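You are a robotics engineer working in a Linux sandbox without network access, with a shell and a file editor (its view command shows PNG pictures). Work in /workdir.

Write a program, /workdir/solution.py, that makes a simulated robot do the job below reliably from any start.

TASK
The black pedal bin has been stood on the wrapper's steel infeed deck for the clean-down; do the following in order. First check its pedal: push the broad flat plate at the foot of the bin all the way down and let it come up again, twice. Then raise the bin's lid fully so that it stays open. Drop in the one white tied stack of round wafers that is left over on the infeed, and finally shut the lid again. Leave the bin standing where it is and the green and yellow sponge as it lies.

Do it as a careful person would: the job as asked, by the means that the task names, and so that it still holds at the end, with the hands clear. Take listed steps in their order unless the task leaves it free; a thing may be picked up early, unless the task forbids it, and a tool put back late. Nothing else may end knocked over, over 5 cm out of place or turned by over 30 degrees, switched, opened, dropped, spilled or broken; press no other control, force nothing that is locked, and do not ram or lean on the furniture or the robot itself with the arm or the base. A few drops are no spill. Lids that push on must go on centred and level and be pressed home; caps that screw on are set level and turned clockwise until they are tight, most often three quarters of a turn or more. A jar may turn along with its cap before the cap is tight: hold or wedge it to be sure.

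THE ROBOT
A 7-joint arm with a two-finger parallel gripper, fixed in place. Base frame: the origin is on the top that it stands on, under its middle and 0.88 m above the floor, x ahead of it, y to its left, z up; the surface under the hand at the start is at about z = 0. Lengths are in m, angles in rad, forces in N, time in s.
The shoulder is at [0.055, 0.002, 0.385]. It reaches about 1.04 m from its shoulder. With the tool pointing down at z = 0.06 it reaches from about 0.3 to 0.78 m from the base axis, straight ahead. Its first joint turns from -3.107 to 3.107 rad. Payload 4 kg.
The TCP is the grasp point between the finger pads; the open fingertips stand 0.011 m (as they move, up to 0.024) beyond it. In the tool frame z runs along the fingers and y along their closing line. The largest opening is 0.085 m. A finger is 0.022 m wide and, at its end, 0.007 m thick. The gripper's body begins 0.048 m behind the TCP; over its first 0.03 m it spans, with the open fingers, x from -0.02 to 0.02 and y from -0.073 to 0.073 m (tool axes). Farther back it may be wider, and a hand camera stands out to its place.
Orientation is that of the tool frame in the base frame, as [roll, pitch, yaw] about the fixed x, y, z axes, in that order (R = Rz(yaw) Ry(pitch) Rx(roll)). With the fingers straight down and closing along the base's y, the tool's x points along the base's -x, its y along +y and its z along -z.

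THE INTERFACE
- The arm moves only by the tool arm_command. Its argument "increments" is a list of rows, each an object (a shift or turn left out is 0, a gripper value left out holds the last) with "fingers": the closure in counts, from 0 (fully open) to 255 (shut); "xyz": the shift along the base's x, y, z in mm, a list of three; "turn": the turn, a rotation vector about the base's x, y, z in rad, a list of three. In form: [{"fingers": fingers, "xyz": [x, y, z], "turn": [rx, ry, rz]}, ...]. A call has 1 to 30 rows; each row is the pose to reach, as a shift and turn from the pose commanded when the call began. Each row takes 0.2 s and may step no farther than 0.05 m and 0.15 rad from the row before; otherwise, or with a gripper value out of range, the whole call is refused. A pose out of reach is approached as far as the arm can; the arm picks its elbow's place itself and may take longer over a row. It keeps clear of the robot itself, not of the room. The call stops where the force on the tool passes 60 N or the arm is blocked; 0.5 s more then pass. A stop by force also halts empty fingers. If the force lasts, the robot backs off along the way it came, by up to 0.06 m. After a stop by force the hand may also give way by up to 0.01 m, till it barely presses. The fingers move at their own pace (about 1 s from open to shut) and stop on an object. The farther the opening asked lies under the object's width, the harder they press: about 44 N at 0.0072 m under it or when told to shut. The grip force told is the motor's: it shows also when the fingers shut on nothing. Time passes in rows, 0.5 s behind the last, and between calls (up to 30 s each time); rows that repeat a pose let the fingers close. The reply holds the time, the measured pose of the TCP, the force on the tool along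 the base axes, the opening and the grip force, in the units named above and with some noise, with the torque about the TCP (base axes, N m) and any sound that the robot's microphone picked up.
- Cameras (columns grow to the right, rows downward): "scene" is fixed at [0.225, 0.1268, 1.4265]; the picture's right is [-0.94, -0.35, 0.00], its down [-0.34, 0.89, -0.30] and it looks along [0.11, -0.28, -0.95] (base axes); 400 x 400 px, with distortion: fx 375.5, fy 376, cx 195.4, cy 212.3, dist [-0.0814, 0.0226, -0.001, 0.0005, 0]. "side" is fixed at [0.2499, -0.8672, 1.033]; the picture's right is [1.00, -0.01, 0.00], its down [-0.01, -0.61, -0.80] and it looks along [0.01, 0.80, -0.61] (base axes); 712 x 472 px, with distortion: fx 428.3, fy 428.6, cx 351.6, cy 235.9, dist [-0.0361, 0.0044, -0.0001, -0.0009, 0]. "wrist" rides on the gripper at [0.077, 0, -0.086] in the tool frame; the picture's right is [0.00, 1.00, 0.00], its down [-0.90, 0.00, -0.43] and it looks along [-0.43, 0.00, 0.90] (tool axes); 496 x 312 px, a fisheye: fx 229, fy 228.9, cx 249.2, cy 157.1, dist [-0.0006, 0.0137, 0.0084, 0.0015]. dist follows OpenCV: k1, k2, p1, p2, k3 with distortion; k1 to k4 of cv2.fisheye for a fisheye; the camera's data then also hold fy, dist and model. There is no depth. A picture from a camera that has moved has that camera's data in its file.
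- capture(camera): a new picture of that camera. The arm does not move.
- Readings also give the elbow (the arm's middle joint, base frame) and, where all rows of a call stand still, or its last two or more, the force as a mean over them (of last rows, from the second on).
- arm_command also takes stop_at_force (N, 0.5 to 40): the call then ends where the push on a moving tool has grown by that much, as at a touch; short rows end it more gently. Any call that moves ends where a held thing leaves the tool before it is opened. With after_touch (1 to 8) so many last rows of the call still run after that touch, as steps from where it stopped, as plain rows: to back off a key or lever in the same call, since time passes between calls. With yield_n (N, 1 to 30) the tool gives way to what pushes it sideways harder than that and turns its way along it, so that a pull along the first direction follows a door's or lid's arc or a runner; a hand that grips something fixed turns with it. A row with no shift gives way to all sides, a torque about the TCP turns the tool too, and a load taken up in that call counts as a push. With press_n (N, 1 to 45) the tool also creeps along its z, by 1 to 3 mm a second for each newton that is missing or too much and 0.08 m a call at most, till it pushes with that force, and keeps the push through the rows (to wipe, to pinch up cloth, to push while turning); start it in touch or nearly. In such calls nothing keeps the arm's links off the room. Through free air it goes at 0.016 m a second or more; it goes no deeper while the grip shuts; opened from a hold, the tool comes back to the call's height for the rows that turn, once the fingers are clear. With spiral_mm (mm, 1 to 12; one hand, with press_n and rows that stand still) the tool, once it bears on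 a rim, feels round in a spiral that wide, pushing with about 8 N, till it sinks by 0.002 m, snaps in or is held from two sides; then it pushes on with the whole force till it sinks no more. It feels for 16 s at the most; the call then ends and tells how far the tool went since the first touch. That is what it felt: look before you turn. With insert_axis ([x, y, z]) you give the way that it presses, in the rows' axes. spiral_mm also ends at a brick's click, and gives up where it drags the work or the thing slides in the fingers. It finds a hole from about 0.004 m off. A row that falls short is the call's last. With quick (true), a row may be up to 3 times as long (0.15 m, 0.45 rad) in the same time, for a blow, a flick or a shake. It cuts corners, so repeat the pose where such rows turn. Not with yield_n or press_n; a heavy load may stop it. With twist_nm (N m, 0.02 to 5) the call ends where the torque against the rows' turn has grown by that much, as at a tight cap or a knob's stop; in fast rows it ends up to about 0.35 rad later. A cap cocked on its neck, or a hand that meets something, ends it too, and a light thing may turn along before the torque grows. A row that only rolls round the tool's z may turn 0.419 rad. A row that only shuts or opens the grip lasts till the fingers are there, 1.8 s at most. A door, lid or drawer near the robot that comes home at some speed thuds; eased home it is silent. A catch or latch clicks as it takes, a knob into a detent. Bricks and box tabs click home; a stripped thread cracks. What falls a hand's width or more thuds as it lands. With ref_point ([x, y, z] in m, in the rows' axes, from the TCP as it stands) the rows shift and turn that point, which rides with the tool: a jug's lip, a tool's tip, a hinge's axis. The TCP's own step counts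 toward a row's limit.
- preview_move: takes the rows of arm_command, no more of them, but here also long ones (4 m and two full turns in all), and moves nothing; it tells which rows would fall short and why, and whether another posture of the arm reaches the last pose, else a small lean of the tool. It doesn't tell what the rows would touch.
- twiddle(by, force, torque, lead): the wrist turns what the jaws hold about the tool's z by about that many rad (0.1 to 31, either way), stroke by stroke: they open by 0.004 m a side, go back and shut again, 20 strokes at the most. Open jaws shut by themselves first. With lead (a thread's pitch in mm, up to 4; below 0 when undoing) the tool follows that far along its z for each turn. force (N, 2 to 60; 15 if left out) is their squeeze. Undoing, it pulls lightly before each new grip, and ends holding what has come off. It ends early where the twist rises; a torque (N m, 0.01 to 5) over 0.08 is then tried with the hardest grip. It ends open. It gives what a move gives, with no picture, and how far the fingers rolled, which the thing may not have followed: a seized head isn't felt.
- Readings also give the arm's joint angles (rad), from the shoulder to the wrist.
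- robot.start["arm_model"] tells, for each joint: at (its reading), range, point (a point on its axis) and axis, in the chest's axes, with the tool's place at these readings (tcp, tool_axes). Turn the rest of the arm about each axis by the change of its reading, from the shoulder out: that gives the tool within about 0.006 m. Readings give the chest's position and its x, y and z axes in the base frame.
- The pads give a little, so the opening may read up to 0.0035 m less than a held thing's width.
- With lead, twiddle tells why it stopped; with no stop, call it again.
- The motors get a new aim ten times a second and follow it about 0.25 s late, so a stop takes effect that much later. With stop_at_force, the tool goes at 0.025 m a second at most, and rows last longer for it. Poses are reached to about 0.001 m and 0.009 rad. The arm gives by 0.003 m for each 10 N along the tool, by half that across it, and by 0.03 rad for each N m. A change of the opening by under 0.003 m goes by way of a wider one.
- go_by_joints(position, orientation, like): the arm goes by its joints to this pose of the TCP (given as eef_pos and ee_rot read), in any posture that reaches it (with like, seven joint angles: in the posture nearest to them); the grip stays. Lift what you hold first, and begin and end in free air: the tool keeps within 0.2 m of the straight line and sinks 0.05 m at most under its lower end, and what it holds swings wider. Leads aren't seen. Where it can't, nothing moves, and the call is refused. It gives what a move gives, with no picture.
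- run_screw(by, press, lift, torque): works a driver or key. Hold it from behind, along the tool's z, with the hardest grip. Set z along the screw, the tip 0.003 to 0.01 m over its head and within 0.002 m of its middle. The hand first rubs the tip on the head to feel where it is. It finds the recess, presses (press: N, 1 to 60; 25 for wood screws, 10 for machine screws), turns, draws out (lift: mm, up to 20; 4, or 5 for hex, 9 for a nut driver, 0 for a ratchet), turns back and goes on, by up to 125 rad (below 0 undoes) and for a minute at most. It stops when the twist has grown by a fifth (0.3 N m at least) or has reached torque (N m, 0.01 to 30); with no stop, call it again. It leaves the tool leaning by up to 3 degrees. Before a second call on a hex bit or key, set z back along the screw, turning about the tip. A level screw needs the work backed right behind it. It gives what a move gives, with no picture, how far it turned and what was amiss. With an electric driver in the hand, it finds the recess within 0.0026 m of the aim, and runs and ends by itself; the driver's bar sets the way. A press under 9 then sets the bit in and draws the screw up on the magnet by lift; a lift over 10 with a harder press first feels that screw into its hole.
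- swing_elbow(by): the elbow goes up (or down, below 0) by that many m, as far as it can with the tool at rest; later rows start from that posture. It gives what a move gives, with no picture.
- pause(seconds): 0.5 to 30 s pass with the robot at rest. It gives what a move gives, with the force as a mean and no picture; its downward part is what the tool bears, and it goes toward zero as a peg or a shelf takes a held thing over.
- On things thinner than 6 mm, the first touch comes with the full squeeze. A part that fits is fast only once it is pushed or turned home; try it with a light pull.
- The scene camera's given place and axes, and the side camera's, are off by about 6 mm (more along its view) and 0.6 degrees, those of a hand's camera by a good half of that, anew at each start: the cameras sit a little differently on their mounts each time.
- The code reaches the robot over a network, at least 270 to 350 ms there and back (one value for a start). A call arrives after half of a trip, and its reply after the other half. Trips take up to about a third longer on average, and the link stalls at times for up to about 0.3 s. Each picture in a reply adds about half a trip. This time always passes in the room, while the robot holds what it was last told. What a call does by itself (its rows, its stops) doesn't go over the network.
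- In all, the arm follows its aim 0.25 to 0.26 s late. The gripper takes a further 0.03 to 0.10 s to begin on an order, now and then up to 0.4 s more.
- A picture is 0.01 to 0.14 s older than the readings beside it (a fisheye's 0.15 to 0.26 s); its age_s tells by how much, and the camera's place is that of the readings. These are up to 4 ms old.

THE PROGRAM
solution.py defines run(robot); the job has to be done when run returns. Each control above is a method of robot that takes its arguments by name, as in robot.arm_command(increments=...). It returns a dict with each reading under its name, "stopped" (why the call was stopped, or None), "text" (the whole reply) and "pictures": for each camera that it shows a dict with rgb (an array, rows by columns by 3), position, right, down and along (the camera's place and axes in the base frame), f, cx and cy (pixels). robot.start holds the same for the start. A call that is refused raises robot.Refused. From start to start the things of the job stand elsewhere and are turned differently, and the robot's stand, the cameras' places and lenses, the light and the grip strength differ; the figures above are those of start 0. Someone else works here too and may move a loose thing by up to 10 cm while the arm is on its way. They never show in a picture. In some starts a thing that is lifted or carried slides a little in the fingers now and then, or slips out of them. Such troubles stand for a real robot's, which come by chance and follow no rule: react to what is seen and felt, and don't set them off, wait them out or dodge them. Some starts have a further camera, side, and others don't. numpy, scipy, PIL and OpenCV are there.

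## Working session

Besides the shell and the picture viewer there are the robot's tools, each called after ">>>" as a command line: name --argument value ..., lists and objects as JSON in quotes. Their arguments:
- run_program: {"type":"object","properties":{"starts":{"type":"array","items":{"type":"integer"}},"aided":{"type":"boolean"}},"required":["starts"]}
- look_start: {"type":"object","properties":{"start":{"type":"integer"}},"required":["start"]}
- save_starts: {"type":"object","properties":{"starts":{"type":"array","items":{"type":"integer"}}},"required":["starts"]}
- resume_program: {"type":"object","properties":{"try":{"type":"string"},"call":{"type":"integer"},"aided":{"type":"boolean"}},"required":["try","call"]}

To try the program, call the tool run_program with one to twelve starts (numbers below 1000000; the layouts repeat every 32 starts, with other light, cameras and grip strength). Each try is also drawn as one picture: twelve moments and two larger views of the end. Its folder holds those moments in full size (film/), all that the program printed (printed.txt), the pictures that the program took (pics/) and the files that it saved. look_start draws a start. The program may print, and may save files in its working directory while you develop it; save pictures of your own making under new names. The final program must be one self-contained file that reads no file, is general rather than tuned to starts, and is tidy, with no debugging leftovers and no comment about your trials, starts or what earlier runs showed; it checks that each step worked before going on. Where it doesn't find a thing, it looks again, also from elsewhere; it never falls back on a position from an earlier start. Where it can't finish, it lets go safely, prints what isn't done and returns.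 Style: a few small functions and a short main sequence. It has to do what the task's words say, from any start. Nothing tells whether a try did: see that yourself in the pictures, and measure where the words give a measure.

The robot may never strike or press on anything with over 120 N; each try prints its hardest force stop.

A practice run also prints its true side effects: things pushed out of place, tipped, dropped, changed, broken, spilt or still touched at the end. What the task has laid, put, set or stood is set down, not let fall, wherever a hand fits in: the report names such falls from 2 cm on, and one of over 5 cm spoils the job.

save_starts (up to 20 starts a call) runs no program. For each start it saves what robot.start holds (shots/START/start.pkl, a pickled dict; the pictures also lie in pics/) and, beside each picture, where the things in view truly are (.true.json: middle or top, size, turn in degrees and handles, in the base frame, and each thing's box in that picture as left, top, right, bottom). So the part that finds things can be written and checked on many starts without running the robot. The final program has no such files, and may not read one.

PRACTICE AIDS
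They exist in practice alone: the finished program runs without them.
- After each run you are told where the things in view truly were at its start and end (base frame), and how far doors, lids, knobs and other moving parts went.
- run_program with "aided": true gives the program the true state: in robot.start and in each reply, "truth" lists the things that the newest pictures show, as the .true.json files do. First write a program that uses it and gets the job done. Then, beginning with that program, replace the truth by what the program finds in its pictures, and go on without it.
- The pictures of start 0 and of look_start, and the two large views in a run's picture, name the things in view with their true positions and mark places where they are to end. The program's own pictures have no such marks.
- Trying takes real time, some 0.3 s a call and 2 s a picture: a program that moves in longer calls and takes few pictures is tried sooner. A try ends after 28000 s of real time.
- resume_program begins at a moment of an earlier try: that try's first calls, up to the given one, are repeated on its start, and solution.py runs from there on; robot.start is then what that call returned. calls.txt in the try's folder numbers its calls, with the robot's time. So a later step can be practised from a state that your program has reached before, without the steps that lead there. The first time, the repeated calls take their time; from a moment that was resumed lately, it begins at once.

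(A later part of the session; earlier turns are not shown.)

View /workdir/runs/011_start39/film.png

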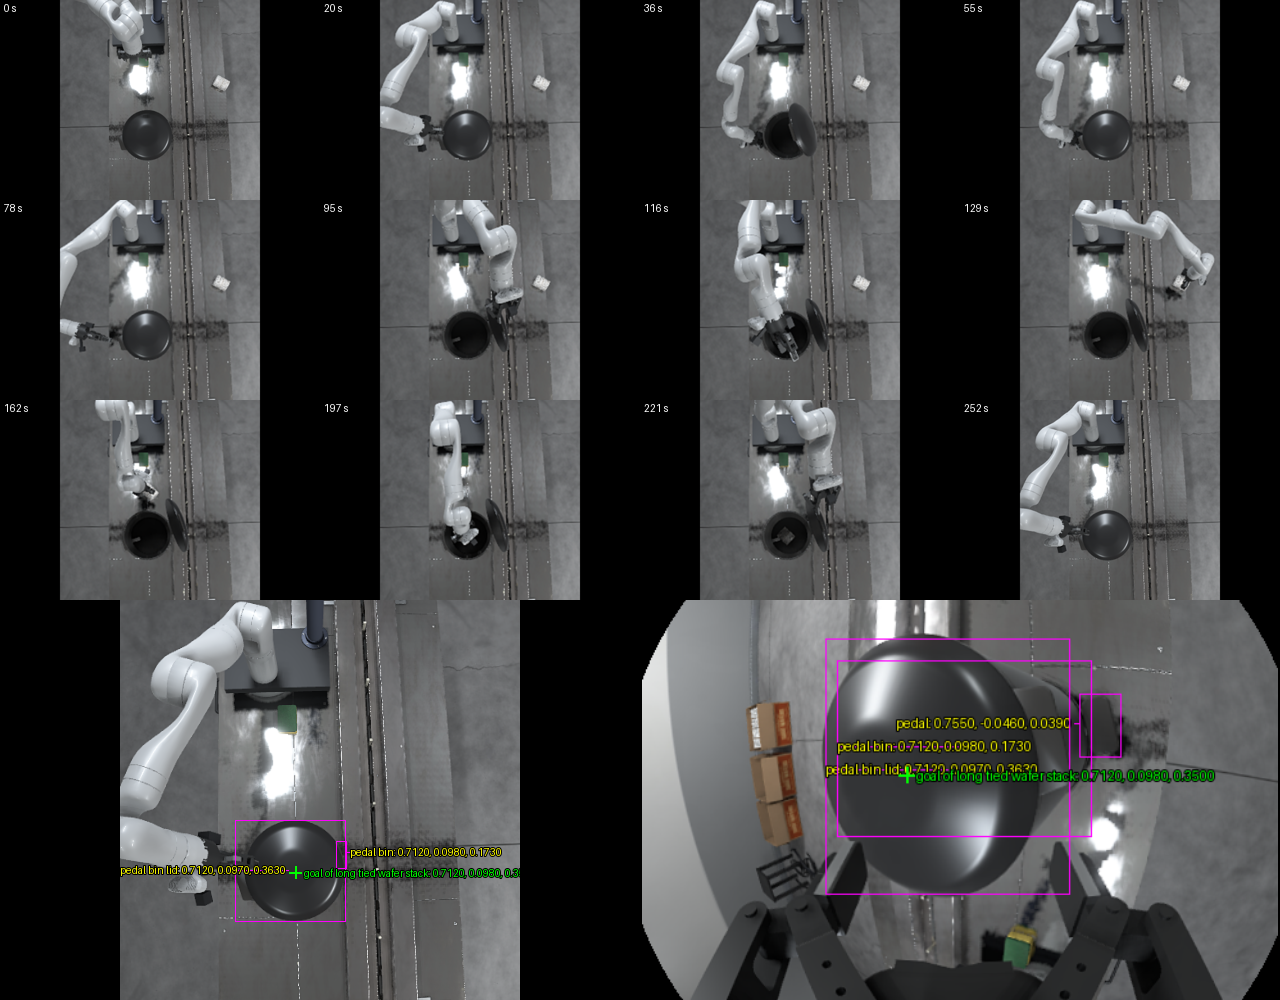

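```bash
cd /workdir && cat mk.sh && cat dev/core.py dev/sight.py
```

```text
cd /workdir; cat dev/core.py dev/sight.py dev/paths.py dev/binfit.py dev/stackfit.py dev/steps.py $(for f in "$@"; do echo dev/$f.py; done) > solution.py; python3 -c "exec(open('solution.py').read())"; wc -l solution.py
import itertools
from contextlib import suppress

import cv2
import numpy as np
from scipy.spatial.transform import Rotation

UP = np.array([0.0, 0.0, 1.0])
WIDE = 0.085
BIN_RADIUS, RIM_Z = 0.125, 0.349
LID_OPEN = np.radians(94)

# Spheres round the hand in the tool frame (x, y, z, radius), and the post that the robot's stand carries.
HAND = np.array([
    [0, 0.05, -0.065, 0.028], [0, -0.05, -0.065, 0.028], [0, 0, -0.105, 0.045],
    [0.08, 0, -0.1, 0.022], [-0.045, 0, -0.103, 0.025],
    [0.055, 0.03, -0.155, 0.025], [0.055, -0.03, -0.155, 0.025],
    [0, 0, -0.16, 0.042], [0, 0, -0.21, 0.042], [0, 0, -0.26, 0.05], [0, 0, -0.31, 0.06]])
FINGERS = np.array([[0, 0.045, 0, 0.018], [0, -0.045, 0, 0.018], [0, 0, 0.008, 0.018]])
LOAD = np.array([[0, 0, 0.003, 0.06]])
NO_TIPS = np.zeros((0, 4))
MAST, MAST_HEAD = np.array([-0.072, 0.168, 0.85]), np.array([-0.015, 0.165, 0.845])


class Failed(Exception):
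    """A step could not be done."""


class Unreachable(Failed):
    """The arm has no clear way to a place."""


def unit(v):
    return np.asarray(v, float) / np.linalg.norm(v, axis=-1, keepdims=True)


def heading(angle):
    return np.array([np.cos(angle), np.sin(angle), 0.0])


def turned(axis, angle):
    return Rotation.from_rotvec(np.asarray(axis) * angle).as_matrix()


def from_post(points, foot, top):
    """How far the points are from an upright line that ends at this height."""
    return np.hypot(np.linalg.norm(points[..., :2] - foot[:2], axis=-1), np.maximum(points[..., 2] - top, 0))


def tool_axes(z, x):
    """The orientation with the fingers along z and the camera's side as near to x as can be."""
    z = unit(z)
    y = unit(np.cross(z, x))
    return np.column_stack([np.cross(y, z), y, z])


def between(first, last, count):
    """So many poses on the straight way from the first pose to the last, which is one of them."""
    shares = np.arange(1, count + 1)[:, None] / count
    spin = Rotation.from_matrix(last[1] @ first[1].T).as_rotvec()
    return list(zip(first[0] + shares * (last[0] - first[0]), turned(spin, shares) @ first[1]))


def subdivide(start, poses, step):
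    """The way from start through the poses in rows that shift by this step and turn by 0.1 rad at most."""
    rows = []
    for first, last in zip([start] + list(poses), poses):
        turn = Rotation.from_matrix(last[1] @ first[1].T).magnitude()
        rows += between(first, last, 1 + int(max(np.linalg.norm(last[0] - first[0]) / step, turn / 0.1)))
    return rows


class Bin:
    """Where the bin stands, which way its pedal points, and how far its lid is raised."""

    def __init__(self, x, y, yaw, lid=0.0):
        self.centre, self.yaw, self.lid = np.array([x, y, 0.0]), yaw, lid
        self.front = heading(yaw)
        self.side = np.cross(UP, self.front)
        self.axes = np.column_stack([self.front, self.side, UP])
        self.hinge = self.at(-BIN_RADIUS, 0, RIM_Z)

    def at(self, front, side, z):
        return self.centre + self.axes @ [front, side, z]

    def with_lid(self, angle):
        return Bin(*self.centre[:2], self.yaw, angle)

    def lid_axes(self, angle):
        """From the hinge to the tab, along the hinge, and out of the lid's top."""
        cos, sin = np.cos(angle), np.sin(angle)
        return self.axes @ [[cos, 0, -sin], [0, 1, 0], [sin, 0, cos]]

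    def distance(self, points):
        """How far the points are from the bin's wall, lid and tab."""
        radius = np.linalg.norm((points - self.centre)[..., :2], axis=-1)
        wall = np.hypot(radius - 0.12, np.maximum(points[..., 2] - RIM_Z, 0)) - 0.005
        r, s, n = np.moveaxis((points - self.hinge) @ self.lid_axes(self.lid), -1, 0)
        disc = np.hypot(np.maximum(np.hypot(r - BIN_RADIUS, s) - 0.11, 0), n - 0.016) - 0.02
        tab = np.sqrt((r - 0.262) ** 2 + np.maximum(np.abs(s) - 0.03, 0) ** 2 + n ** 2) - 0.015
        return np.minimum(wall, np.minimum(disc, tab))


class Chain:
    """The arm's kinematics and bulk, for many postures at once."""

    def __init__(self, start):
        model = start["arm_model"]
        chest, origin = np.array(start["chest axes"]).T, np.array(start["chest position"])
        self.at = np.array(model["at"])
        self.low, self.high = np.array(model["range"]).T
        self.points = np.array(model["point"]) @ chest.T + origin
        self.axes = unit(np.array(model["axis"]) @ chest.T)
        self.tcp = chest @ model["tcp"] + origin
        self.tool = Rotation.from_matrix(chest @ np.array(model["tool_axes"]).T).as_matrix()

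    def forward(self, q):
        rot, shift = np.tile(np.eye(3), (len(q), 1, 1)), np.zeros((len(q), 3))
        points, axes = [], []
        for i in range(7):
            points.append(rot @ self.points[i] + shift)
            axes.append(rot @ self.axes[i])
            rot = rot @ turned(self.axes[i], q[:, i, None] - self.at[i])
            shift = points[i] - rot @ self.points[i]
        return rot @ self.tcp + shift, rot @ self.tool, np.stack(points, 1), np.stack(axes, 1)

    def solve(self, q, p, rot, rounds, free=np.ones(7)):
        """The least change of the free joints that reaches the poses, and by how much it misses."""
        for _ in range(rounds):
            tcp, tool, points, axes = self.forward(q)
            miss = np.hstack([p - tcp, 0.3 * Rotation.from_matrix(rot @ tool.transpose(0, 2, 1)).as_rotvec()])
            jac = np.concatenate([np.cross(axes, tcp[:, None] - points), 0.3 * axes], 2) * free[:, None]
            step = (jac @ np.linalg.solve(jac.transpose(0, 2, 1) @ jac + 2e-4 * np.eye(6), miss[..., None]))[..., 0]
            q = q + step / np.maximum(1, np.abs(step).max(1, keepdims=True) / 0.4)
        return q, np.linalg.norm(miss, axis=1)

    def postures(self, p, rot):
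        """Elbow-up postures for each pose, with the index of the pose that each is for."""
        swivels = [-0.9, -0.45, 0.0, 0.45, 0.9]
        index = np.repeat(np.arange(len(p)), len(swivels))
        wrist = (p - 0.31 * rot[:, :, 2] - self.points[0])[index]
        q = np.tile([0, 0.4, 0, 1.3, 0, 1.0, 0], (len(index), 1))
        q[:, 0], q[:, 2] = np.arctan2(wrist[:, 1], wrist[:, 0]), np.tile(swivels, len(p))
        q, _ = self.solve(q, p[index], rot[index], 30, np.array([1, 1, 0, 1, 1, 1, 1]))
        flipped = q * [1, 1, 1, 1, 1, -1, 1] + np.pi * np.array([0, 0, 0, 0, 1, 0, 1])
        return (np.vstack([q, flipped]) + np.pi) % (2 * np.pi) - np.pi, np.tile(index, 2)

    def slack(self, q):
        """How far the joints are from their ends, and the elbow from being straight."""
        return np.minimum(np.minimum(q - self.low, self.high - q).min(1), q[:, 3] - 0.25)

    def clearance(self, q, bin_, tips):
        """The least gap between the arm, with these spheres at its tips, and the bin, the deck and its own stand."""
        tcp, tool, points, _ = self.forward(q)
        hand = np.vstack([tips, HAND])
        shoulder, elbow, wrist = (points[:, i, None] for i in (1, 3, 5))
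        centres = np.concatenate([shoulder + np.linspace(0.4, 0.8, 3)[:, None] * (elbow - shoulder),
                                  elbow + np.linspace(0, 0.85, 6)[:, None] * (wrist - elbow),
                                  tcp[:, None] + hand[:, :3] @ tool.transpose(0, 2, 1)], 1)
        column = from_post(centres, self.points[0], 0.42) - 0.07
        column[:, :3] = np.inf
        mast = np.minimum(from_post(centres, MAST, MAST[2]) - 0.03, np.linalg.norm(centres - MAST_HEAD, axis=-1) - 0.07)
        # Behind the robot, as seen from the bin, there may be machinery: the arm stays high there.
        rear = np.maximum((centres - self.points[0]) @ unit(bin_.centre) + 0.2, centres[..., 2] - 0.55)
        gaps = np.min([bin_.distance(centres), column, mast, rear, centres[..., 2] - 0.02], axis=0)
        return (gaps - np.r_[np.full(9, 0.058), hand[:, 3]]).min(1)


class Arm:
    """The robot with its latest readings, and the ways to move it."""

    def __init__(self, robot):
        self.robot, self.state, self.chain = robot, robot.start, Chain(robot.start)
        pictures = robot.start["pictures"]
        self.mount = camera_mount(Sight(pictures["wrist"]), self.pose)
        self.first_sights = {camera: Sight(pictures[camera]) for camera in pictures if camera != "wrist"}

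    @property
    def pose(self):
        return np.array(self.state["eef_pos"]), Rotation.from_euler("xyz", self.state["ee_rot"]).as_matrix()

    @property
    def joints(self):
        return np.array(self.state["joint angles"])

    def call(self, control, **arguments):
        self.state = getattr(self.robot, control)(**arguments)
        return self.state["stopped"]

    def look(self):
        """A picture from the hand, once it is at rest."""
        self.call("pause", seconds=0.5)
        p, rot = self.pose
        return Sight(self.picture("wrist"), p + rot @ self.mount)

    def overviews(self):
        return [Sight(self.picture(camera)) for camera in self.first_sights]

    def picture(self, camera):
        return self.robot.capture(camera=camera)["pictures"][camera]

    def grip(self, gap):
        """Sets the fingers to this opening, and gives the opening that they reach."""
        self.call("arm_command", increments=[{"fingers": int(round(255 * (1 - gap / WIDE)))}])
        return self.state["finger_gap"]

    def follow(self, poses, step=0.03, **options):
        """Moves the tool along straight lines through the poses, and tells whether it got to the last."""
        rows = [self.pose] + subdivide(self.pose, poses, step)
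        for first in range(0, len(rows) - 1, 30):
            (p0, r0), *part = rows[first:first + 31]
            increments = [{"xyz": (1000 * (p - p0)).tolist(), "turn": Rotation.from_matrix(r @ r0.T).as_rotvec().tolist()}
                          for p, r in part]
            if self.call("arm_command", increments=increments, **options) or np.linalg.norm(self.pose[0] - part[-1][0]) > 0.015:
                return False
        return True

    def back_out(self, poses, step):
        """Goes back to the first of these poses from a stop somewhere along them."""
        nearest = np.argmin([np.linalg.norm(p - self.pose[0]) for p, _ in poses])
        self.follow(poses[nearest::-1], step)

    def choose(self, paths, bins, costs=0.0, tips=NO_TIPS, start=None):
        """Of paths with equally many poses, the index of the one that the arm follows best, and its first posture.

        bins is the bin, or a list of how it stands at each pose; start is a posture that the arm has to begin in.
        """
        p, rot = (np.array([[pose[part] for pose in path] for path in paths]) for part in (0, 1))
        if start is None:
            q, index = self.chain.postures(p[:, 0], rot[:, 0])
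        else:
            q, index = np.tile(start, (len(paths), 1)), np.arange(len(paths))
        way, slack, gap = np.zeros((0, len(q), 7)), np.inf, np.inf
        for k in range(p.shape[1]):
            q, miss = self.chain.solve(q, p[index, k], rot[index, k], 5)
            slack = np.minimum(slack, self.chain.slack(q))
            gap = np.minimum(gap, self.chain.clearance(q, bins[k] if isinstance(bins, list) else bins, tips))
            good = (miss < 0.002) & (slack > 0.03) & (gap > 0.003)
            if not good.any():
                raise Unreachable("the arm has no clear way to that place")
            way = np.concatenate([way, q[None]])[:, good]
            q, index, slack, gap = q[good], index[good], slack[good], gap[good]
        sag = np.maximum(np.abs(way[..., 1]) - 1.35, -way[..., 1] - 0.5).max(0).clip(0)
        score = (4 * np.minimum(slack, 0.25) + 30 * np.minimum(gap, 0.035) - 0.15 * np.abs(np.diff(way, axis=0)).max(2).sum(0)
                 - sag - 0.2 * np.abs(way[0, :, 2]) - 0.1 * np.abs(way[0, :, 4]) - 0.05 * np.abs(way[0] - self.joints).max(1)
                 - np.broadcast_to(costs, len(paths))[index])
        best = int(np.argmax(score))
        return index[best], way[0, best]

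    def route(self, goal, bin_, tips):
        """A short way by the joints to a posture that keeps clear, as its corners."""
        straight = np.linspace(self.joints, goal, 4)
        raised = straight[[0, 0, 3, 3]]
        raised[1:3, 1:4] = 0.1, 0.0, 0.9
        share = np.linspace(0, 3, 46)
        blend = np.stack([np.interp(share, range(4), row) for row in np.eye(4)], 1)
        ends = self.chain.clearance(straight[[0, 3]], bin_, tips)
        wanted = np.minimum(0.06, np.minimum(ends[0] + 0.03 * share, ends[1] + 0.03 * share[::-1]))
        if (wanted - self.chain.clearance(blend @ straight, bin_, tips)).max() < 0.005:
            return straight[[0, 3]]
        seeds, random = np.array([straight, raised]), np.random.default_rng(0)
        for spread in 0.7 * 0.85 ** np.arange(20):
            noise = random.normal(size=(120, 2, 7)) + random.normal(size=(120, 1, 7))
            tries = np.concatenate([seeds, seeds[random.integers(len(seeds), size=120)]])
            tries[len(seeds):, 1:3] += noise * random.uniform(0, spread, (120, 1, 1))
            tries[:, 1:3] = np.clip(tries[:, 1:3], self.chain.low + 0.03, self.chain.high - 0.03)
            gaps = self.chain.clearance((blend @ tries).reshape(-1, 7), bin_, tips).reshape(len(tries), -1)
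            lack = (wanted - gaps).clip(0)
            order = np.argsort(np.linalg.norm(np.diff(tries, axis=1), axis=2).sum(1) + 80 * lack.max(1) + 3 * lack.sum(1))
            seeds = tries[order[:4]]
            if spread < 0.3 and lack[order[0]].max() < 0.01:
                break
        if gaps[order[0]].min() < min(0.012, ends.min() - 0.004):
            raise Unreachable("the arm has no clear way to that posture")
        return seeds[0]

    def travel(self, goal, bin_, tips=FINGERS):
        """Goes by the joints to a posture, in legs on which the tool's way is nearly straight."""
        corners = self.route(goal, bin_, tips)
        legs = list(zip(corners, corners[1:]))
        while legs:
            first, last = legs.pop(0)
            if not self.take_leg(first, last):
                if np.abs(last - first).max() < 0.1:
                    raise Failed("the arm refused a move")
                legs[:0] = [(first, (first + last) / 2), ((first + last) / 2, last)]

    def take_leg(self, first, last):
        """Goes from one posture to the next if that can be done in one go."""
        tcp, tool, _, _ = self.chain.forward(np.linspace(first, last, 15))
        bulge = np.linalg.norm(tcp - np.linspace(tcp[0], tcp[-1], 15), axis=1).max()
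        if bulge > 0.12 or min(tcp[0, 2], tcp[-1, 2]) - tcp[:, 2].min() > 0.03:
            return False
        try:
            stopped = self.call("go_by_joints", position=tcp[-1].tolist(), like=last.tolist(),
                                orientation=Rotation.from_matrix(tool[-1]).as_euler("xyz").tolist())
        except self.robot.Refused:
            return False
        if stopped:
            raise Failed("the arm was stopped on its way: " + stopped)
        return True

    def view(self, bin_, target, positions):
        """A picture of the target, clear of the fingers, from the one of these places that suits the arm best."""
        rots = [(position, tool_axes(target - position, heading(roll)) @ turned([0, 1, 0], 0.3))
                for position in positions for roll in np.radians(np.arange(0, 360, 30))]
        paths = [[(position - rot @ self.mount, rot)] for position, rot in rots]
        self.travel(self.choose(paths, bin_, 0.3 * (np.arange(len(paths)) // 12), FINGERS)[1], bin_)
        return self.look()


class Sight:
    """A picture with its camera, and the thin edges, the brightness and the fine grain in it."""

    def __init__(self, picture, position=None):
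        self.camera = picture
        self.axes = np.array([picture[axis] for axis in ("right", "down", "along")])
        self.position = np.array(picture["position"]) if position is None else position
        smooth = cv2.GaussianBlur(np.sqrt(picture["rgb"].mean(2).astype(np.float32)), (0, 0), 0.8)
        dx, dy = cv2.Sobel(smooth, -1, 1, 0), cv2.Sobel(smooth, -1, 0, 1)
        slope = np.hypot(dx, dy) + 1e-6
        ridges = cv2.Canny((1000 * dx).astype(np.int16), (1000 * dy).astype(np.int16), 1, 1, L2gradient=True) > 0
        self.strength = ridges * slope ** 2 / (slope ** 2 + (3 * np.median(slope)) ** 2)
        self.direction = np.arctan2(-dx, dy)
        light = np.log(picture["rgb"].min(2).astype(np.float32) + 8)
        grain = cv2.GaussianBlur(np.abs(light - cv2.medianBlur(light, 3)), (0, 0), 1.5)
        self.light = cv2.GaussianBlur(light, (0, 0), 1.5)
        self.grain = np.tanh(np.log(0.5 + 0.5 * grain / (np.median(grain) + 1e-4)) / 0.7)

    def project(self, points):
        camera, k = self.camera, self.camera["dist"]
        x, y, z = np.moveaxis((points - self.position) @ self.axes.T, -1, 0)
        if camera["model"] == "fisheye":
            off = np.hypot(x, y) + 1e-9
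            angle = np.arctan2(off, z)
            scale = angle * np.polyval([*k[::-1], 1], angle ** 2) / off
        else:
            z = np.maximum(z, 1e-6)
            scale = np.polyval([k[1], k[0], 1], ((x * x + y * y) / z ** 2).clip(max=1.5)) / z
        return np.stack([camera["cx"] + camera["f"] * scale * x, camera["cy"] + camera["fy"] * scale * y], -1)

    def agreement(self, strokes, blur, sided=False):
        """How well sets of strokes (pairs of points) lie along edges: 1 on clear ones, 0 in clutter.

        If sided, the brighter side has to be on the strokes' right.
        """
        first, last = np.moveaxis(self.project(strokes), -2, 0)
        turns = 1 if sided else 2
        edges = np.dstack([self.strength * wave(turns * self.direction) for wave in (np.cos, np.sin)])
        field = sample(2.5 * blur * cv2.GaussianBlur(edges, (0, 0), blur), (first + last) / 2)
        angle = turns * np.arctan2(*np.moveaxis(last - first, -1, 0)[::-1])
        return (field[..., 0] * np.cos(angle) + field[..., 1] * np.sin(angle)).mean(1)


def sample(image, pixels, border=cv2.BORDER_CONSTANT):
    return cv2.remap(image, pixels.astype(np.float32), None, cv2.INTER_LINEAR, borderMode=border)


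def line(*corners, pieces=1):
    """A line through the corners, cut into short strokes."""
    points = np.concatenate([np.linspace(a, b, pieces, endpoint=False) for a, b in zip(corners, corners[1:])] + [corners[-1:]])
    return np.stack([points[:-1], points[1:]], 1)


def ring(radius, z):
    return line(*[radius * heading(angle) + z * UP for angle in np.linspace(0, 2 * np.pi, 41)])


def mirrored(*lines):
    strokes = np.concatenate(lines)
    return np.concatenate([strokes, strokes * [1, -1, 1]])


def grid(*ranges):
    return np.stack(np.meshgrid(*ranges), -1).reshape(-1, len(ranges)).astype(float)


def climb(match, guess, steps, blurs):
    """The best state near the guess, found on ever finer grids, and its score."""
    for level, blur in enumerate(blurs):
        tries = guess + grid(*[np.arange(-2, 3) * step / 1.6 ** level if step else [0] for step in steps])
        scores = match(tries, blur)
        guess = tries[np.argmax(scores)]
    return guess, scores.max()


def scan(match, states, blur):
    return np.concatenate([match(part, blur) for part in np.array_split(states, 1 + len(states) // 4000)])


def search(match, guess, spans, steps, blurs):
    """The best state within these spans of the guess, and its score."""
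    states = guess + grid(*[np.arange(-round(span / step), round(span / step) + 1) * step if span else [0]
                            for span, step in zip(spans, steps)])
    return climb(match, states[np.argmax(scan(match, states, blurs[0]))], np.array(steps) / 2, blurs)


def peaks(scores, places, apart, count):
    """So many of the best places, each this far at least from the others."""
    for _ in range(count):
        best = places[np.argmax(scores)]
        scores = np.where(np.linalg.norm(places - best, axis=1) < apart, -np.inf, scores)
        yield best


def camera_mount(sight, pose):
    """Where the hand's camera truly sits in the tool frame, judged by where it shows the open gripper's edges."""
    p, rot = pose
    edges = mirrored(line((11, 43.8, 10), (11, 43.8, -23), pieces=8), line((11, 49.3, 2), (11, 49.3, -23), pieces=4),
                     line((10, 42.5, 11), (-10, 42.5, 11), (-10, 42.5, -24), pieces=4),
                     line((17, 0, -53.5), (17, 7, -51.4), (17, 13, -51.4), pieces=3),
                     line((17, 31, -45.5), (17, 22, -55.8), pieces=6), line((17, 67.5, -44), (17, 66.3, -56), pieces=4)) / 1000

    def match(mounts, blur):
        return sight.agreement(sight.position + (edges - mounts[:, None, None]) @ rot.T, blur)

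    return search(match, (sight.position - p) @ rot, 3 * [0.016], 3 * [0.002], (2, 1.5, 1, 1, 1))[0]
```

```bash
cd /workdir && cat dev/paths.py dev/binfit.py
```

```text
STACK_RADIUS, STACK_HALF = 0.037, 0.044


def tip_length(gap):
    """How far the fingertips stand beyond the TCP at this opening."""
    return 0.024 - 0.013 * (gap / WIDE) ** 2


def pedal_path(bin_, tilt, lean):
    """Shut fingers before the pedal, just over it, and at the end of its travel."""
    z = unit(-UP - np.tan(tilt) * bin_.front - np.tan(lean) * bin_.side)
    return [(bin_.at(front, 0, height) - tip_length(0) * z, tool_axes(z, bin_.front))
            for front, height in ((0.185, 0.14), (0.159, 0.062), (0.159, 0.018))]


class Fork:
    """A way of holding half-open fingers astride the lid's tab all through its swing.

    slants are the hand's turn from the front toward the hinge's axis and leans its lean toward the lid's top, each
    at the shut and at the open lid; sign tells which way round the hand is.
    """

    def __init__(self, slants, leans, sign):
        self.slants, self.leans, self.sign = np.radians(slants) * sign, np.radians(leans), sign
        self.gap = 0.034 + 0.038 * np.abs(self.leans).max()
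        self.cost = 0.7 * np.abs(self.leans).sum() + 0.1 * np.ptp(self.slants)

    def pose(self, bin_, angle, back=0.0):
        """The pose at which the lower finger bears the lid at this angle, drawn back by so many metres."""
        slant, lean = (np.interp(angle, [0, LID_OPEN], ends) for ends in (self.slants, self.leans))
        out, side, normal = bin_.lid_axes(angle).T
        aside = np.sin(slant)
        flat = np.cos(slant) * out + aside * side
        z = -np.cos(lean) * flat - np.sin(lean) * normal
        across = np.cos(lean) * normal - np.sin(lean) * flat
        dip = (0.013 + 0.008 * abs(aside)) * np.tan(max(lean, 0))
        lower_tip = (bin_.hinge + (0.257 + 0.011 * abs(aside)) * out + 0.015 * aside ** 3 * side
                     + (0.0015 - dip) * normal + self.gap * np.sin(min(lean, 0)) * flat)
        return (lower_tip + self.gap / 2 * across - (tip_length(self.gap) + back) * z,
                tool_axes(z, self.sign * np.cross(flat, normal)))

    def way_in(self, bin_, angle):
        """Before the tab of a lid at this angle, and astride it without touching."""
        loose = angle - np.interp(angle, [0, LID_OPEN], np.radians([2, 3.5]))
        return [self.pose(bin_, loose, 0.05), self.pose(bin_, loose)]


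def plan_fork(arm, bin_, goal):
    """The fork that the arm can best keep up while it swings the lid to this angle, and its first posture."""
    forks = [Fork((low, high), (above, -below), sign) for sign, low, high, above, below in itertools.product(
        (1, -1), (-35, -15, 10, 35, 55, 75, 90), (40, 60, 80), (0, 18, 35), (0, 18, 32)) if above < 30 or low > 50]
    angles = np.r_[bin_.lid, np.linspace(bin_.lid, goal, 9), goal]
    paths = [[fork.pose(bin_, angle, back) for angle, back in zip(angles, [0.05] + 9 * [0] + [0.05])] for fork in forks]
    index, posture = arm.choose(paths, [bin_.with_lid(a) for a in angles], [fork.cost for fork in forks])
    return forks[index], posture


def grasp_path(stack, roll, pitch, sign):
    """Open fingers before the stack, round it, and lifted. The hand is rolled round its axis and pitched along it."""
    centre, axis = stack
    z = np.cos(pitch) * turned(axis, roll) @ unit(axis[2] * axis - UP) + np.sin(pitch) * axis
    rot = tool_axes(z, sign * axis)
    grip = centre - max(0.0, STACK_RADIUS / np.cos(pitch) + 0.012 * np.tan(abs(pitch)) - 0.043, 0.028 * abs(roll) - 0.012) * z
    return [(grip - 0.09 * z, rot), (grip, rot), (grip - 0.04 * z * [1, 1, 0] + 0.1 * UP, rot)]


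def plan_grasp(arm, bin_, stack):
    """The most upright hold on the stack that the arm reaches, and its first posture."""
    holds = np.array(list(itertools.product(np.radians(np.arange(-40, 41, 8)), np.radians(np.arange(-50, 51, 10)), (1, -1))))
    index, posture = arm.choose([grasp_path(stack, *hold) for hold in holds], bin_, holds[:, :2] ** 2 @ [4, 1.2])
    return holds[index], posture


def carry_path(bin_, start, sweep, low, spin, tilt):
    """Over the deck to a place beside the bin, up there, and in at its mouth.

    On the way the hand sweeps round the bin by an angle, and that share of it while it is still low.
    """
    rot = tool_axes(np.tan(tilt) * unit(bin_.centre) - UP, heading(spin))
    x, y, z = start[0] - bin_.centre
    corners = np.array([(1, 0, 0, z, 0), (0, 1, low, 0.14, 0.5), (0, 1, low, 0.45, 0.9), (0, 1, 1, 0.45, 1),
                        (0, 0, 1, 0.45, 1), (0, 0, 1, 0.31, 1)])
    far, beside, swept, height, done = (np.interp(range(24), (0, 7, 11, 16, 21, 23), column) for column in corners.T)
    bearing = np.arctan2(y, x) + sweep * swept
    radius = far * np.hypot(x, y) + beside * (0.28 + 0.07 * np.cos(bearing - bin_.yaw).clip(max=0) ** 2)
    places = np.column_stack([radius * np.cos(bearing), radius * np.sin(bearing), height]) + bin_.centre
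    places += done[:, None] * (0.008 * bin_.front - 0.012 * rot[:, 0] * [1, 1, 0])
    return list(zip(places, turned(Rotation.from_matrix(rot @ start[1].T).as_rotvec(), done[:, None]) @ start[1]))


def plan_carry(arm, bin_, start):
    """The lowest and shortest way into the bin that the arm can follow from a pose near its present one."""
    ways = np.array(list(itertools.product(
        np.radians(np.arange(-125, 126, 25)), (0, 1), np.radians(np.arange(0, 360, 40)), np.radians([0, 12, 24]))))
    paths = [carry_path(bin_, start, *way) for way in ways]
    costs = np.abs(ways[:, 0]) * (0.9 - 0.4 * ways[:, 1]) + ways[:, 3]
    return paths[arm.choose(paths, bin_, costs, LOAD, arm.joints)[0]]


# The bin's edges in its own frame: toward the pedal, sideways and up.
RIM = ring(0.1245, 0.356)
TAB = mirrored(line((0.124, 0.038, 0.354), (0.142, 0.035, 0.354), pieces=4), line((0.144, 0.03, 0.354), (0.144, 0, 0.354), pieces=5))
PEDAL = mirrored(line((0.135, 0.047, 0.044), (0.169, 0.047, 0.044), pieces=4), line((0.175, 0.04, 0.044), (0.175, 0, 0.044), pieces=5))
FRONT = np.concatenate([TAB, PEDAL])

# What shows of it with the lid shut and open: the edges, whether they swing, their weight, and their least score.
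SHUT_PARTS = [(RIM, False, 0.5, 0.35), (FRONT, False, 0.5, 0.23), (TAB, False, 0.0, 0.1)]
OPEN_PARTS = [(ring(0.1235, 0.348), True, 0.4, 0.4), (ring(0.115, 0.347), False, 0.4, 0.3), (TAB, True, 0.2, -1)]


def bin_match(sight, edges, swings=False):
    """How well these edges of the bin fit the picture, as a function of its states: x, y, yaw and the lid's angle."""
    def match(states, blur):
        hinge = np.array([-BIN_RADIUS, 0, RIM_Z])
        swung = (edges - hinge) @ turned([0, 1, 0], swings * states[:, 3:])[:, None] + hinge
        return sight.agreement(swung @ turned(UP, -states[:, 2:3])[:, None] + states[:, None, None, :3] * [1, 1, 0], blur)
    return match


def see_bin(sight, guess):
    """The bin, open or shut, if the picture shows it near the guess."""
    for parts, lid in ((OPEN_PARTS, LID_OPEN), (SHUT_PARTS, 0.0)):
        matches = [(bin_match(sight, edges, swings), weight, least) for edges, swings, weight, least in parts]
        state, _ = search(lambda states, blur: sum(weight * match(states, blur) for match, weight, _ in matches),
                          np.r_[guess.centre[:2], guess.yaw, lid], (0.11, 0.11, 0.1, 0), (0.008, 0.008, 0.1, 0.06 * bool(lid)),
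                          (4, 2.5, 1.5, 1, 1, 1))
        if all(match(state[None], 1)[0] > least for match, _, least in matches):
            return Bin(*state)
    return None


def view_bin(arm, bin_, attempt=0):
    """A picture of the shut bin from over its pedal or of the open one aslant; later attempts favour other places."""
    if bin_.lid:
        target, places = (-0.09, 0, 0.44), [(0.12, 0.16, 0.62), (0.15, 0.16, 0.58), (0.15, 0.1, 0.62), (0.15, 0, 0.58)]
    else:
        target, places = (0.07, 0, 0.35), [(0.19, 0, 0.6), (0.18, 0, 0.55), (0.18, 0.06, 0.58), (0.16, 0.11, 0.56)]
    nearer = -np.sign(bin_.side @ bin_.centre)
    positions = [bin_.at(front, nearer * side, z) for front, side, z in np.roll(places, -attempt, 0)]
    return arm.view(bin_.with_lid(LID_OPEN) if attempt else bin_, bin_.at(*target), positions)


def look_at_bin(arm, bin_):
    """Measures the bin anew, and again from a place that suits it better if it is not as expected."""
    for attempt in range(5):
        seen = None
        with suppress(Unreachable):
            seen = see_bin(view_bin(arm, bin_, attempt), bin_)
        if seen and bool(seen.lid) == bool(bin_.lid) and np.linalg.norm(seen.centre - bin_.centre) < 0.03:
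            return seen
        bin_ = seen or bin_.with_lid(0.0 if bin_.lid else LID_OPEN)
    raise Failed("the bin could not be made out")


def find_front(arm, sights, rim):
    """The bin with this rim, once its tab and pedal are seen from close by."""
    yaws = np.radians(np.arange(0, 360, 3))
    signs = 0
    for sight in sights:
        own_rim, _ = search(bin_match(sight, RIM), rim, (0.024, 0.024, 0, 0), (0.006, 0.006, 0, 0), (2, 1.5, 1))
        signs += bin_match(sight, FRONT)(own_rim + grid([0], [0], yaws, [0]), 1.3)
    for x, y in peaks(signs, np.column_stack([np.cos(yaws), np.sin(yaws)]), 0.35, 4):
        guess = Bin(*rim[:2], np.arctan2(y, x))
        with suppress(Unreachable):
            seen = see_bin(view_bin(arm, guess), guess)
            if seen:
                return seen
    return None


def find_bin(arm):
    """Looks for the lid's round rim in the fixed cameras, and goes to see it from above."""
    places = grid(*2 * [np.arange(-0.95, 0.95, 0.012)], [0], [0])
    places = places[np.abs(np.linalg.norm(places, axis=1) - 0.6) < 0.35]
    sights = list(arm.first_sights.values())
    for _ in range(2):
        for place in peaks(sum(scan(bin_match(sight, RIM), places, 2.5) for sight in sights), places, 0.12, 2):
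            guess = Bin(*place)
            with suppress(Unreachable):
                top = arm.view(guess, guess.at(0, 0, RIM_Z), [guess.centre - back * unit(guess.centre) + 0.66 * UP for back in (0.03, 0.09, 0.15)])
                rim, score = search(bin_match(top, RIM), place, (0.1, 0.1, 0, 0), (0.008, 0.008, 0, 0), (4, 2.5, 1.5, 1, 1))
                bin_ = score > 0.35 and find_front(arm, sights + [top], rim)
                if bin_:
                    return bin_
        sights = arm.overviews() + [arm.look()]
    raise Failed("the bin was not found")
```

```bash
cd /workdir && cat dev/stackfit.py dev/steps.py; ls dev runs
```

```text
class StackShapes:
    """The stack as a camera would see it in each of many states: x, y, z, and the yaw and pitch of its axis."""

    def __init__(self, sight, states):
        self.sight, self.centre, self.axis = sight, states[:, None, :3], stack_axis(states)[:, None]
        eye = sight.position - self.centre
        self.beyond = (eye * self.axis).sum(2)
        near = eye - self.beyond[..., None] * self.axis
        self.near, self.grazing = unit(near), np.arccos((STACK_RADIUS / np.linalg.norm(near, axis=2)).clip(max=1))

    def surface(self, along, around, width=1.0):
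        return self.centre + STACK_HALF * along[..., None] * self.axis + STACK_RADIUS * (
            np.cos(around)[..., None] * self.near + (width * np.sin(around))[..., None] * np.cross(self.axis, self.near))

    def outline(self):
        share, parts = np.arange(6) / 6, []
        for end in (1, -1):
            arc = 2 * self.grazing - 2 * np.pi * (end * self.beyond > STACK_HALF)
            parts += [self.surface(end + 0 * share, end * (share * arc - self.grazing)),
                      self.surface(end * (1 - 2 * share), end * self.grazing)]
        return np.concatenate(parts, 1)

    def edges(self, blur):
        """How clearly each of its four sides is outlined; below 0 where the ground is the brighter."""
        outline = self.outline()
        sides = np.stack([outline, np.roll(outline, -1, 1)], 2).reshape(-1, 6, 2, 3)
        return self.sight.agreement(sides, blur, sided=True).reshape(-1, 4)

    def ribs(self, blur):
        """How much more the picture is ribbed like the stack within its bounds than just beyond them."""
        along, across = grid(*2 * [np.linspace(-1, 1, 5)]).T
        rim = np.maximum(np.abs(along), np.abs(across)) == 1
        scores = []
        for stretch, width, which in ((0.88, 1.0, slice(None)), (1.2, 1.4, rim)):
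            ends = [self.surface(stretch * along[which], across[which] + turn, width) for turn in (-0.03, 0.03)]
            scores.append(self.sight.agreement(np.stack(ends, 2), blur) / blur)
        return scores[0] - scores[1]

    def patch(self):
        """How evenly brighter than its ground, and how finely grained, the picture is there."""
        middle = self.sight.project(self.centre)
        spokes = self.sight.project(self.outline()) - middle
        inside, outside = (sample(self.sight.light, middle + share * spokes, cv2.BORDER_REPLICATE) for share in (0.6, 1.35))
        contrast = np.tanh((np.minimum(inside, np.median(inside, 1, keepdims=True)) - outside) / 0.2)
        grain = np.median(sample(self.sight.grain, middle + 0.6 * spokes), 1)
        return np.sort(contrast)[:, :12].mean(1) - 2 * inside.std(1) + grain


def stack_axis(states):
    yaw, pitch = states[..., 3], states[..., 4]
    return np.stack([np.cos(yaw) * np.cos(pitch), np.sin(yaw) * np.cos(pitch), np.sin(pitch)], -1)


def stack_glimpse(sight):
    """How well the stack fits a picture from afar, as a function of its states."""
    def match(states, blur):
        shapes = StackShapes(sight, states)
        return shapes.edges(blur).mean(1) + shapes.patch()
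    return match


def see_stack(sight, place, known=None):
    """The stack's centre and axis, if a close picture shows it near this place. In doubt it lies as it was known to."""
    def match(states, blur):
        shapes = StackShapes(sight, states)
        edges, off_deck = shapes.edges(blur), np.abs(states[:, 2] - STACK_RADIUS).clip(max=0.012)
        return np.maximum(edges, -0.7 * edges).mean(1) + 1.2 * shapes.ribs(blur) + 0.3 * shapes.patch() - 15 * off_deck

    state, score = search(match, np.r_[place[:2], STACK_RADIUS, 0, 0], (0.15, 0.15, 0, 1.4, 0), (0.009, 0.009, 0.016, 0.35, 0),
                          (3.5, 2.5, 2, 1.5, 1.5))
    if known:
        same, same_score = climb(match, np.r_[known[0], np.arctan2(known[1][1], known[1][0]), 0], (0.002, 0.002, 0, 0.03, 0), (2, 1.5))
        if same_score > max(score - 0.3, 0.5):
            return same[:3], stack_axis(same)
    if score < 1.0 or StackShapes(sight, state[None]).patch()[0] < 0.45:
        return None
    axis = stack_axis(state)
    return state[:3], -axis if known and axis @ known[1] < 0 else axis


def spot_stack(sights, bin_):
    """The likeliest places for the stack on the deck round the bin."""
    steps = np.arange(-0.8, 0.8, 0.014)
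    states = grid(bin_.centre[0] + steps, bin_.centre[1] + steps, [STACK_RADIUS], np.radians([0, 45, 90, 135]), [0])
    maps = [scan(stack_glimpse(sight), states, 2.5).reshape(len(steps), -1, 4).max(2) for sight in sights]
    scores = sum((cv2.dilate(scores, np.ones((3, 3))) - 0.9).clip(0) for scores in maps).ravel()
    places = states[::4, :3]
    within = (np.abs(np.linalg.norm(places - bin_.centre, axis=1) - 0.48) < 0.32) & (np.abs(np.linalg.norm(places, axis=1) - 0.63) < 0.42)
    return peaks(scores[within], places[within], 0.14, 2)


def stack_guesses(arm, bin_, last_place):
    """Places to look at: where the stack was last, then what wide looks to each side of the bin suggest."""
    yield from spot_stack(arm.first_sights.values(), bin_) if last_place is None else [last_place]
    for side in (0.75, -0.75):
        way, sights = turned(UP, side) @ unit(bin_.centre), []
        with suppress(Unreachable):
            sights.append(arm.view(bin_, 0.65 * way, [reach * way + 0.62 * UP for reach in (0.5, 0.4)]))
        yield from spot_stack(sights + arm.overviews(), bin_)


def find_stack(arm, bin_, last_place):
    for guess in stack_guesses(arm, bin_, last_place):
        place = np.r_[guess[:2], STACK_RADIUS]
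        with suppress(Unreachable):
            positions = [place - back * unit(place * [1, 1, 0]) + height * UP for height in (0.3, 0.45) for back in (0.03, 0.1, 0.17)]
            stack = see_stack(arm.view(bin_, place, positions), place)
            if stack:
                return stack
    raise Failed("the stack was not found")


def stack_in_bin(arm, bin_):
    """Looks down into the open bin, a second time from another place if the stack does not show."""
    floor = bin_.at(0, 0, 0.025 + STACK_RADIUS)
    for places in ([(0.03, 0, 0.56), (0.06, 0, 0.52)], [(0.05, 0.05, 0.5), (0.05, -0.05, 0.5)]):
        with suppress(Unreachable):
            sight = arm.view(bin_, floor, [bin_.at(*place) for place in places])
            if search(stack_glimpse(sight), np.r_[floor, 0, 0], (0.07, 0.07, 0, 1.4, 0), (0.008, 0.008, 0, 0.35, 0), (2, 1.5))[1] > 1.0:
                return True
    return False


def press_pedal(arm, path):
    """Pushes the pedal down till it goes no farther and eases it up again; tells whether it went all the way."""
    _, over, (bottom, rot) = path
    arm.follow([over], stop_at_force=10)
    arm.follow([(bottom - 0.025 * UP, rot)], step=0.003, stop_at_force=20)
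    pressed = abs(arm.pose[0][2] - bottom[2]) < 0.007
    arm.follow([over], step=0.0015)
    return pressed


def check_pedal(arm, bin_):
    presses = 0
    styles = np.radians(list(itertools.product([22, 30, 38], [-40, -25, -12, 0, 12, 25, 40])))
    for _ in range(3):
        paths = [pedal_path(bin_, *style) for style in styles]
        index, posture = arm.choose(paths, bin_, np.abs(styles) @ [0.3, 0.4])
        arm.grip(0)
        arm.travel(posture, bin_)
        while presses < 2 and press_pedal(arm, paths[index]):
            presses += 1
        arm.follow(paths[index][:1])
        arm.grip(WIDE)
        bin_ = look_at_bin(arm, bin_)
        if presses == 2:
            return bin_
    raise Failed("the pedal did not go all the way down")


def swing_lid(arm, bin_, goal):
    """Takes the lid by its tab to this angle, creeping over the last bit; gives the bin as it should then stand."""
    fork, posture = plan_fork(arm, bin_, goal)
    arm.grip(fork.gap)
    arm.travel(posture, bin_)
    way_in, onward = fork.way_in(bin_, bin_.lid), np.sign(goal - bin_.lid) * np.radians(1)
    shares = (1 - np.cos(np.linspace(0, np.pi, 29))) / 2
    swing = [fork.pose(bin_, bin_.lid + share * (goal - 2 * onward - bin_.lid)) for share in shares]
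    if arm.follow(way_in[:1]) and arm.follow(way_in[1:], step=0.01, stop_at_force=5) and arm.follow(swing):
        for _ in range(2):
            arm.follow([fork.pose(bin_, goal + 1.3 * onward)], step=0.0006, stop_at_force=3)
        arm.follow(fork.way_in(bin_, goal)[::-1], step=0.01)
        bin_ = bin_.with_lid(goal)
    else:
        arm.back_out(way_in + swing, step=0.01)
    arm.grip(WIDE)
    return bin_


def set_lid(arm, bin_, goal):
    for _ in range(3):
        bin_ = look_at_bin(arm, swing_lid(arm, bin_, goal))
        if abs(bin_.lid - goal) < np.radians(2.5):
            return bin_.with_lid(goal)
    raise Failed(f"the lid stands at {np.degrees(bin_.lid):.0f} degrees")


def roll_clear(arm, stack):
    """With a finger standing on a rail beside the stack, rolls the stack away from it between the open fingers."""
    arm.call("arm_command", increments=4 * [{}], press_n=5)
    (p, rot), lever = arm.pose, np.cross(arm.state["ft_force"], arm.state["torque"])
    away = -np.sign(lever @ rot[:, 1]) * unit(rot[:, 1] * [1, 1, 0])
    astride = np.r_[stack[0][:2], p[2] + 0.005]
    arm.follow([(p + 0.005 * UP, rot)])
    arm.follow([(astride, rot), (astride + 0.033 * away, rot)], step=0.003, stop_at_force=8)


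def reach_stack(arm, bin_, stack):
    """Brings the open hand before the stack; gives the stack as it lies then, the hold on it and the way to the bin."""
    for _ in range(3):
        hold, posture = plan_grasp(arm, bin_, stack)
        arm.travel(posture, bin_)
        way = plan_carry(arm, bin_, grasp_path(stack, *hold)[-1])
        planned, stack = stack, see_stack(arm.look(), stack[0], stack) or find_stack(arm, bin_, stack[0])
        before = grasp_path(stack, *hold)[0]
        if np.linalg.norm(before[0] - arm.pose[0]) < 0.015 and stack[1] @ planned[1] > 0.97:
            return stack, hold, way
    raise Failed("the stack does not stay where it was seen")


def pick_stack(arm, stack, hold):
    """Takes hold of the stack and lifts it; tells whether it is held."""
    before, around, lifted = grasp_path(stack, *hold)
    if arm.follow([before]) and arm.follow([around], step=0.01, stop_at_force=6):
        if abs(arm.grip(0) - 2 * STACK_RADIUS) < 0.005:
            return arm.follow([lifted], step=0.012)
        arm.grip(WIDE)
    elif arm.pose[0][2] < around[0][2] + 0.042:
        roll_clear(arm, stack)
    arm.follow([(arm.pose[0] + before[0] - around[0], around[1])], step=0.015)
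    return False


def carry_stack(arm, way, pick):
    """Lets the stack go in the bin's mouth, or sets it down again where it was picked if the way is blocked."""
    if arm.follow(way, step=0.02):
        arm.grip(WIDE)
        arm.follow(way[-3:-2])
    elif abs(arm.grip(0) - 2 * STACK_RADIUS) < 0.005:
        arm.back_out(way, step=0.02)
        arm.follow([pick[1]], step=0.005, stop_at_force=4)
        arm.grip(WIDE)
        arm.follow([pick[0]])


def bin_stack(arm, bin_):
    place = None
    for _ in range(6):
        stack, hold, way = reach_stack(arm, bin_, find_stack(arm, bin_, place))
        if pick_stack(arm, stack, hold):
            carry_stack(arm, way, grasp_path(stack, *hold))
        arm.grip(WIDE)
        place = arm.pose[0]
        if np.linalg.norm((place - bin_.centre)[:2]) < 0.25 and stack_in_bin(arm, bin_):
            return look_at_bin(arm, bin_)
    raise Failed("the stack could not be brought into the bin")


def run(robot):
    arm = Arm(robot)
    steps = [("check the pedal twice", check_pedal),
             ("raise the lid", lambda arm, bin_: set_lid(arm, bin_, LID_OPEN)),
             ("drop in the stack", bin_stack),
             ("shut the lid", lambda arm, bin_: set_lid(arm, bin_, 0.0))]
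    try:
        bin_ = find_bin(arm)
        while steps:
            bin_ = steps[0][1](arm, bin_)
            steps.pop(0)
    except (Failed, robot.Refused) as trouble:
        print(f"Not done: {', '.join(name for name, _ in steps)} ({trouble})")
dev:
base.py
binfit.py
camlib.py
core.py
dbg.py
e1.py
e2.py
e3.py
e4.py
e5.py
kin.py
paths.py
sight.py
stackfit.py
steps.py
stub.py

runs:
003_start4
004_start4
005_start13
006_start13
007_start0
007_start18
007_start3
008_start0
008_start1
008_start10
008_start11
008_start12
008_start14
008_start2
008_start5
008_start6
008_start7
008_start8
008_start9
009_start10
009_start14
009_start15
009_start16
009_start17
009_start19
009_start20
009_start21
009_start22
009_start23
009_start24
009_start5
010_start21
010_start22
010_start25
010_start26
010_start27
010_start28
010_start29
010_start30
010_start31
011_start32
011_start33
011_start34
011_start35
011_start39
011_start54
011_start57
011_start58
```

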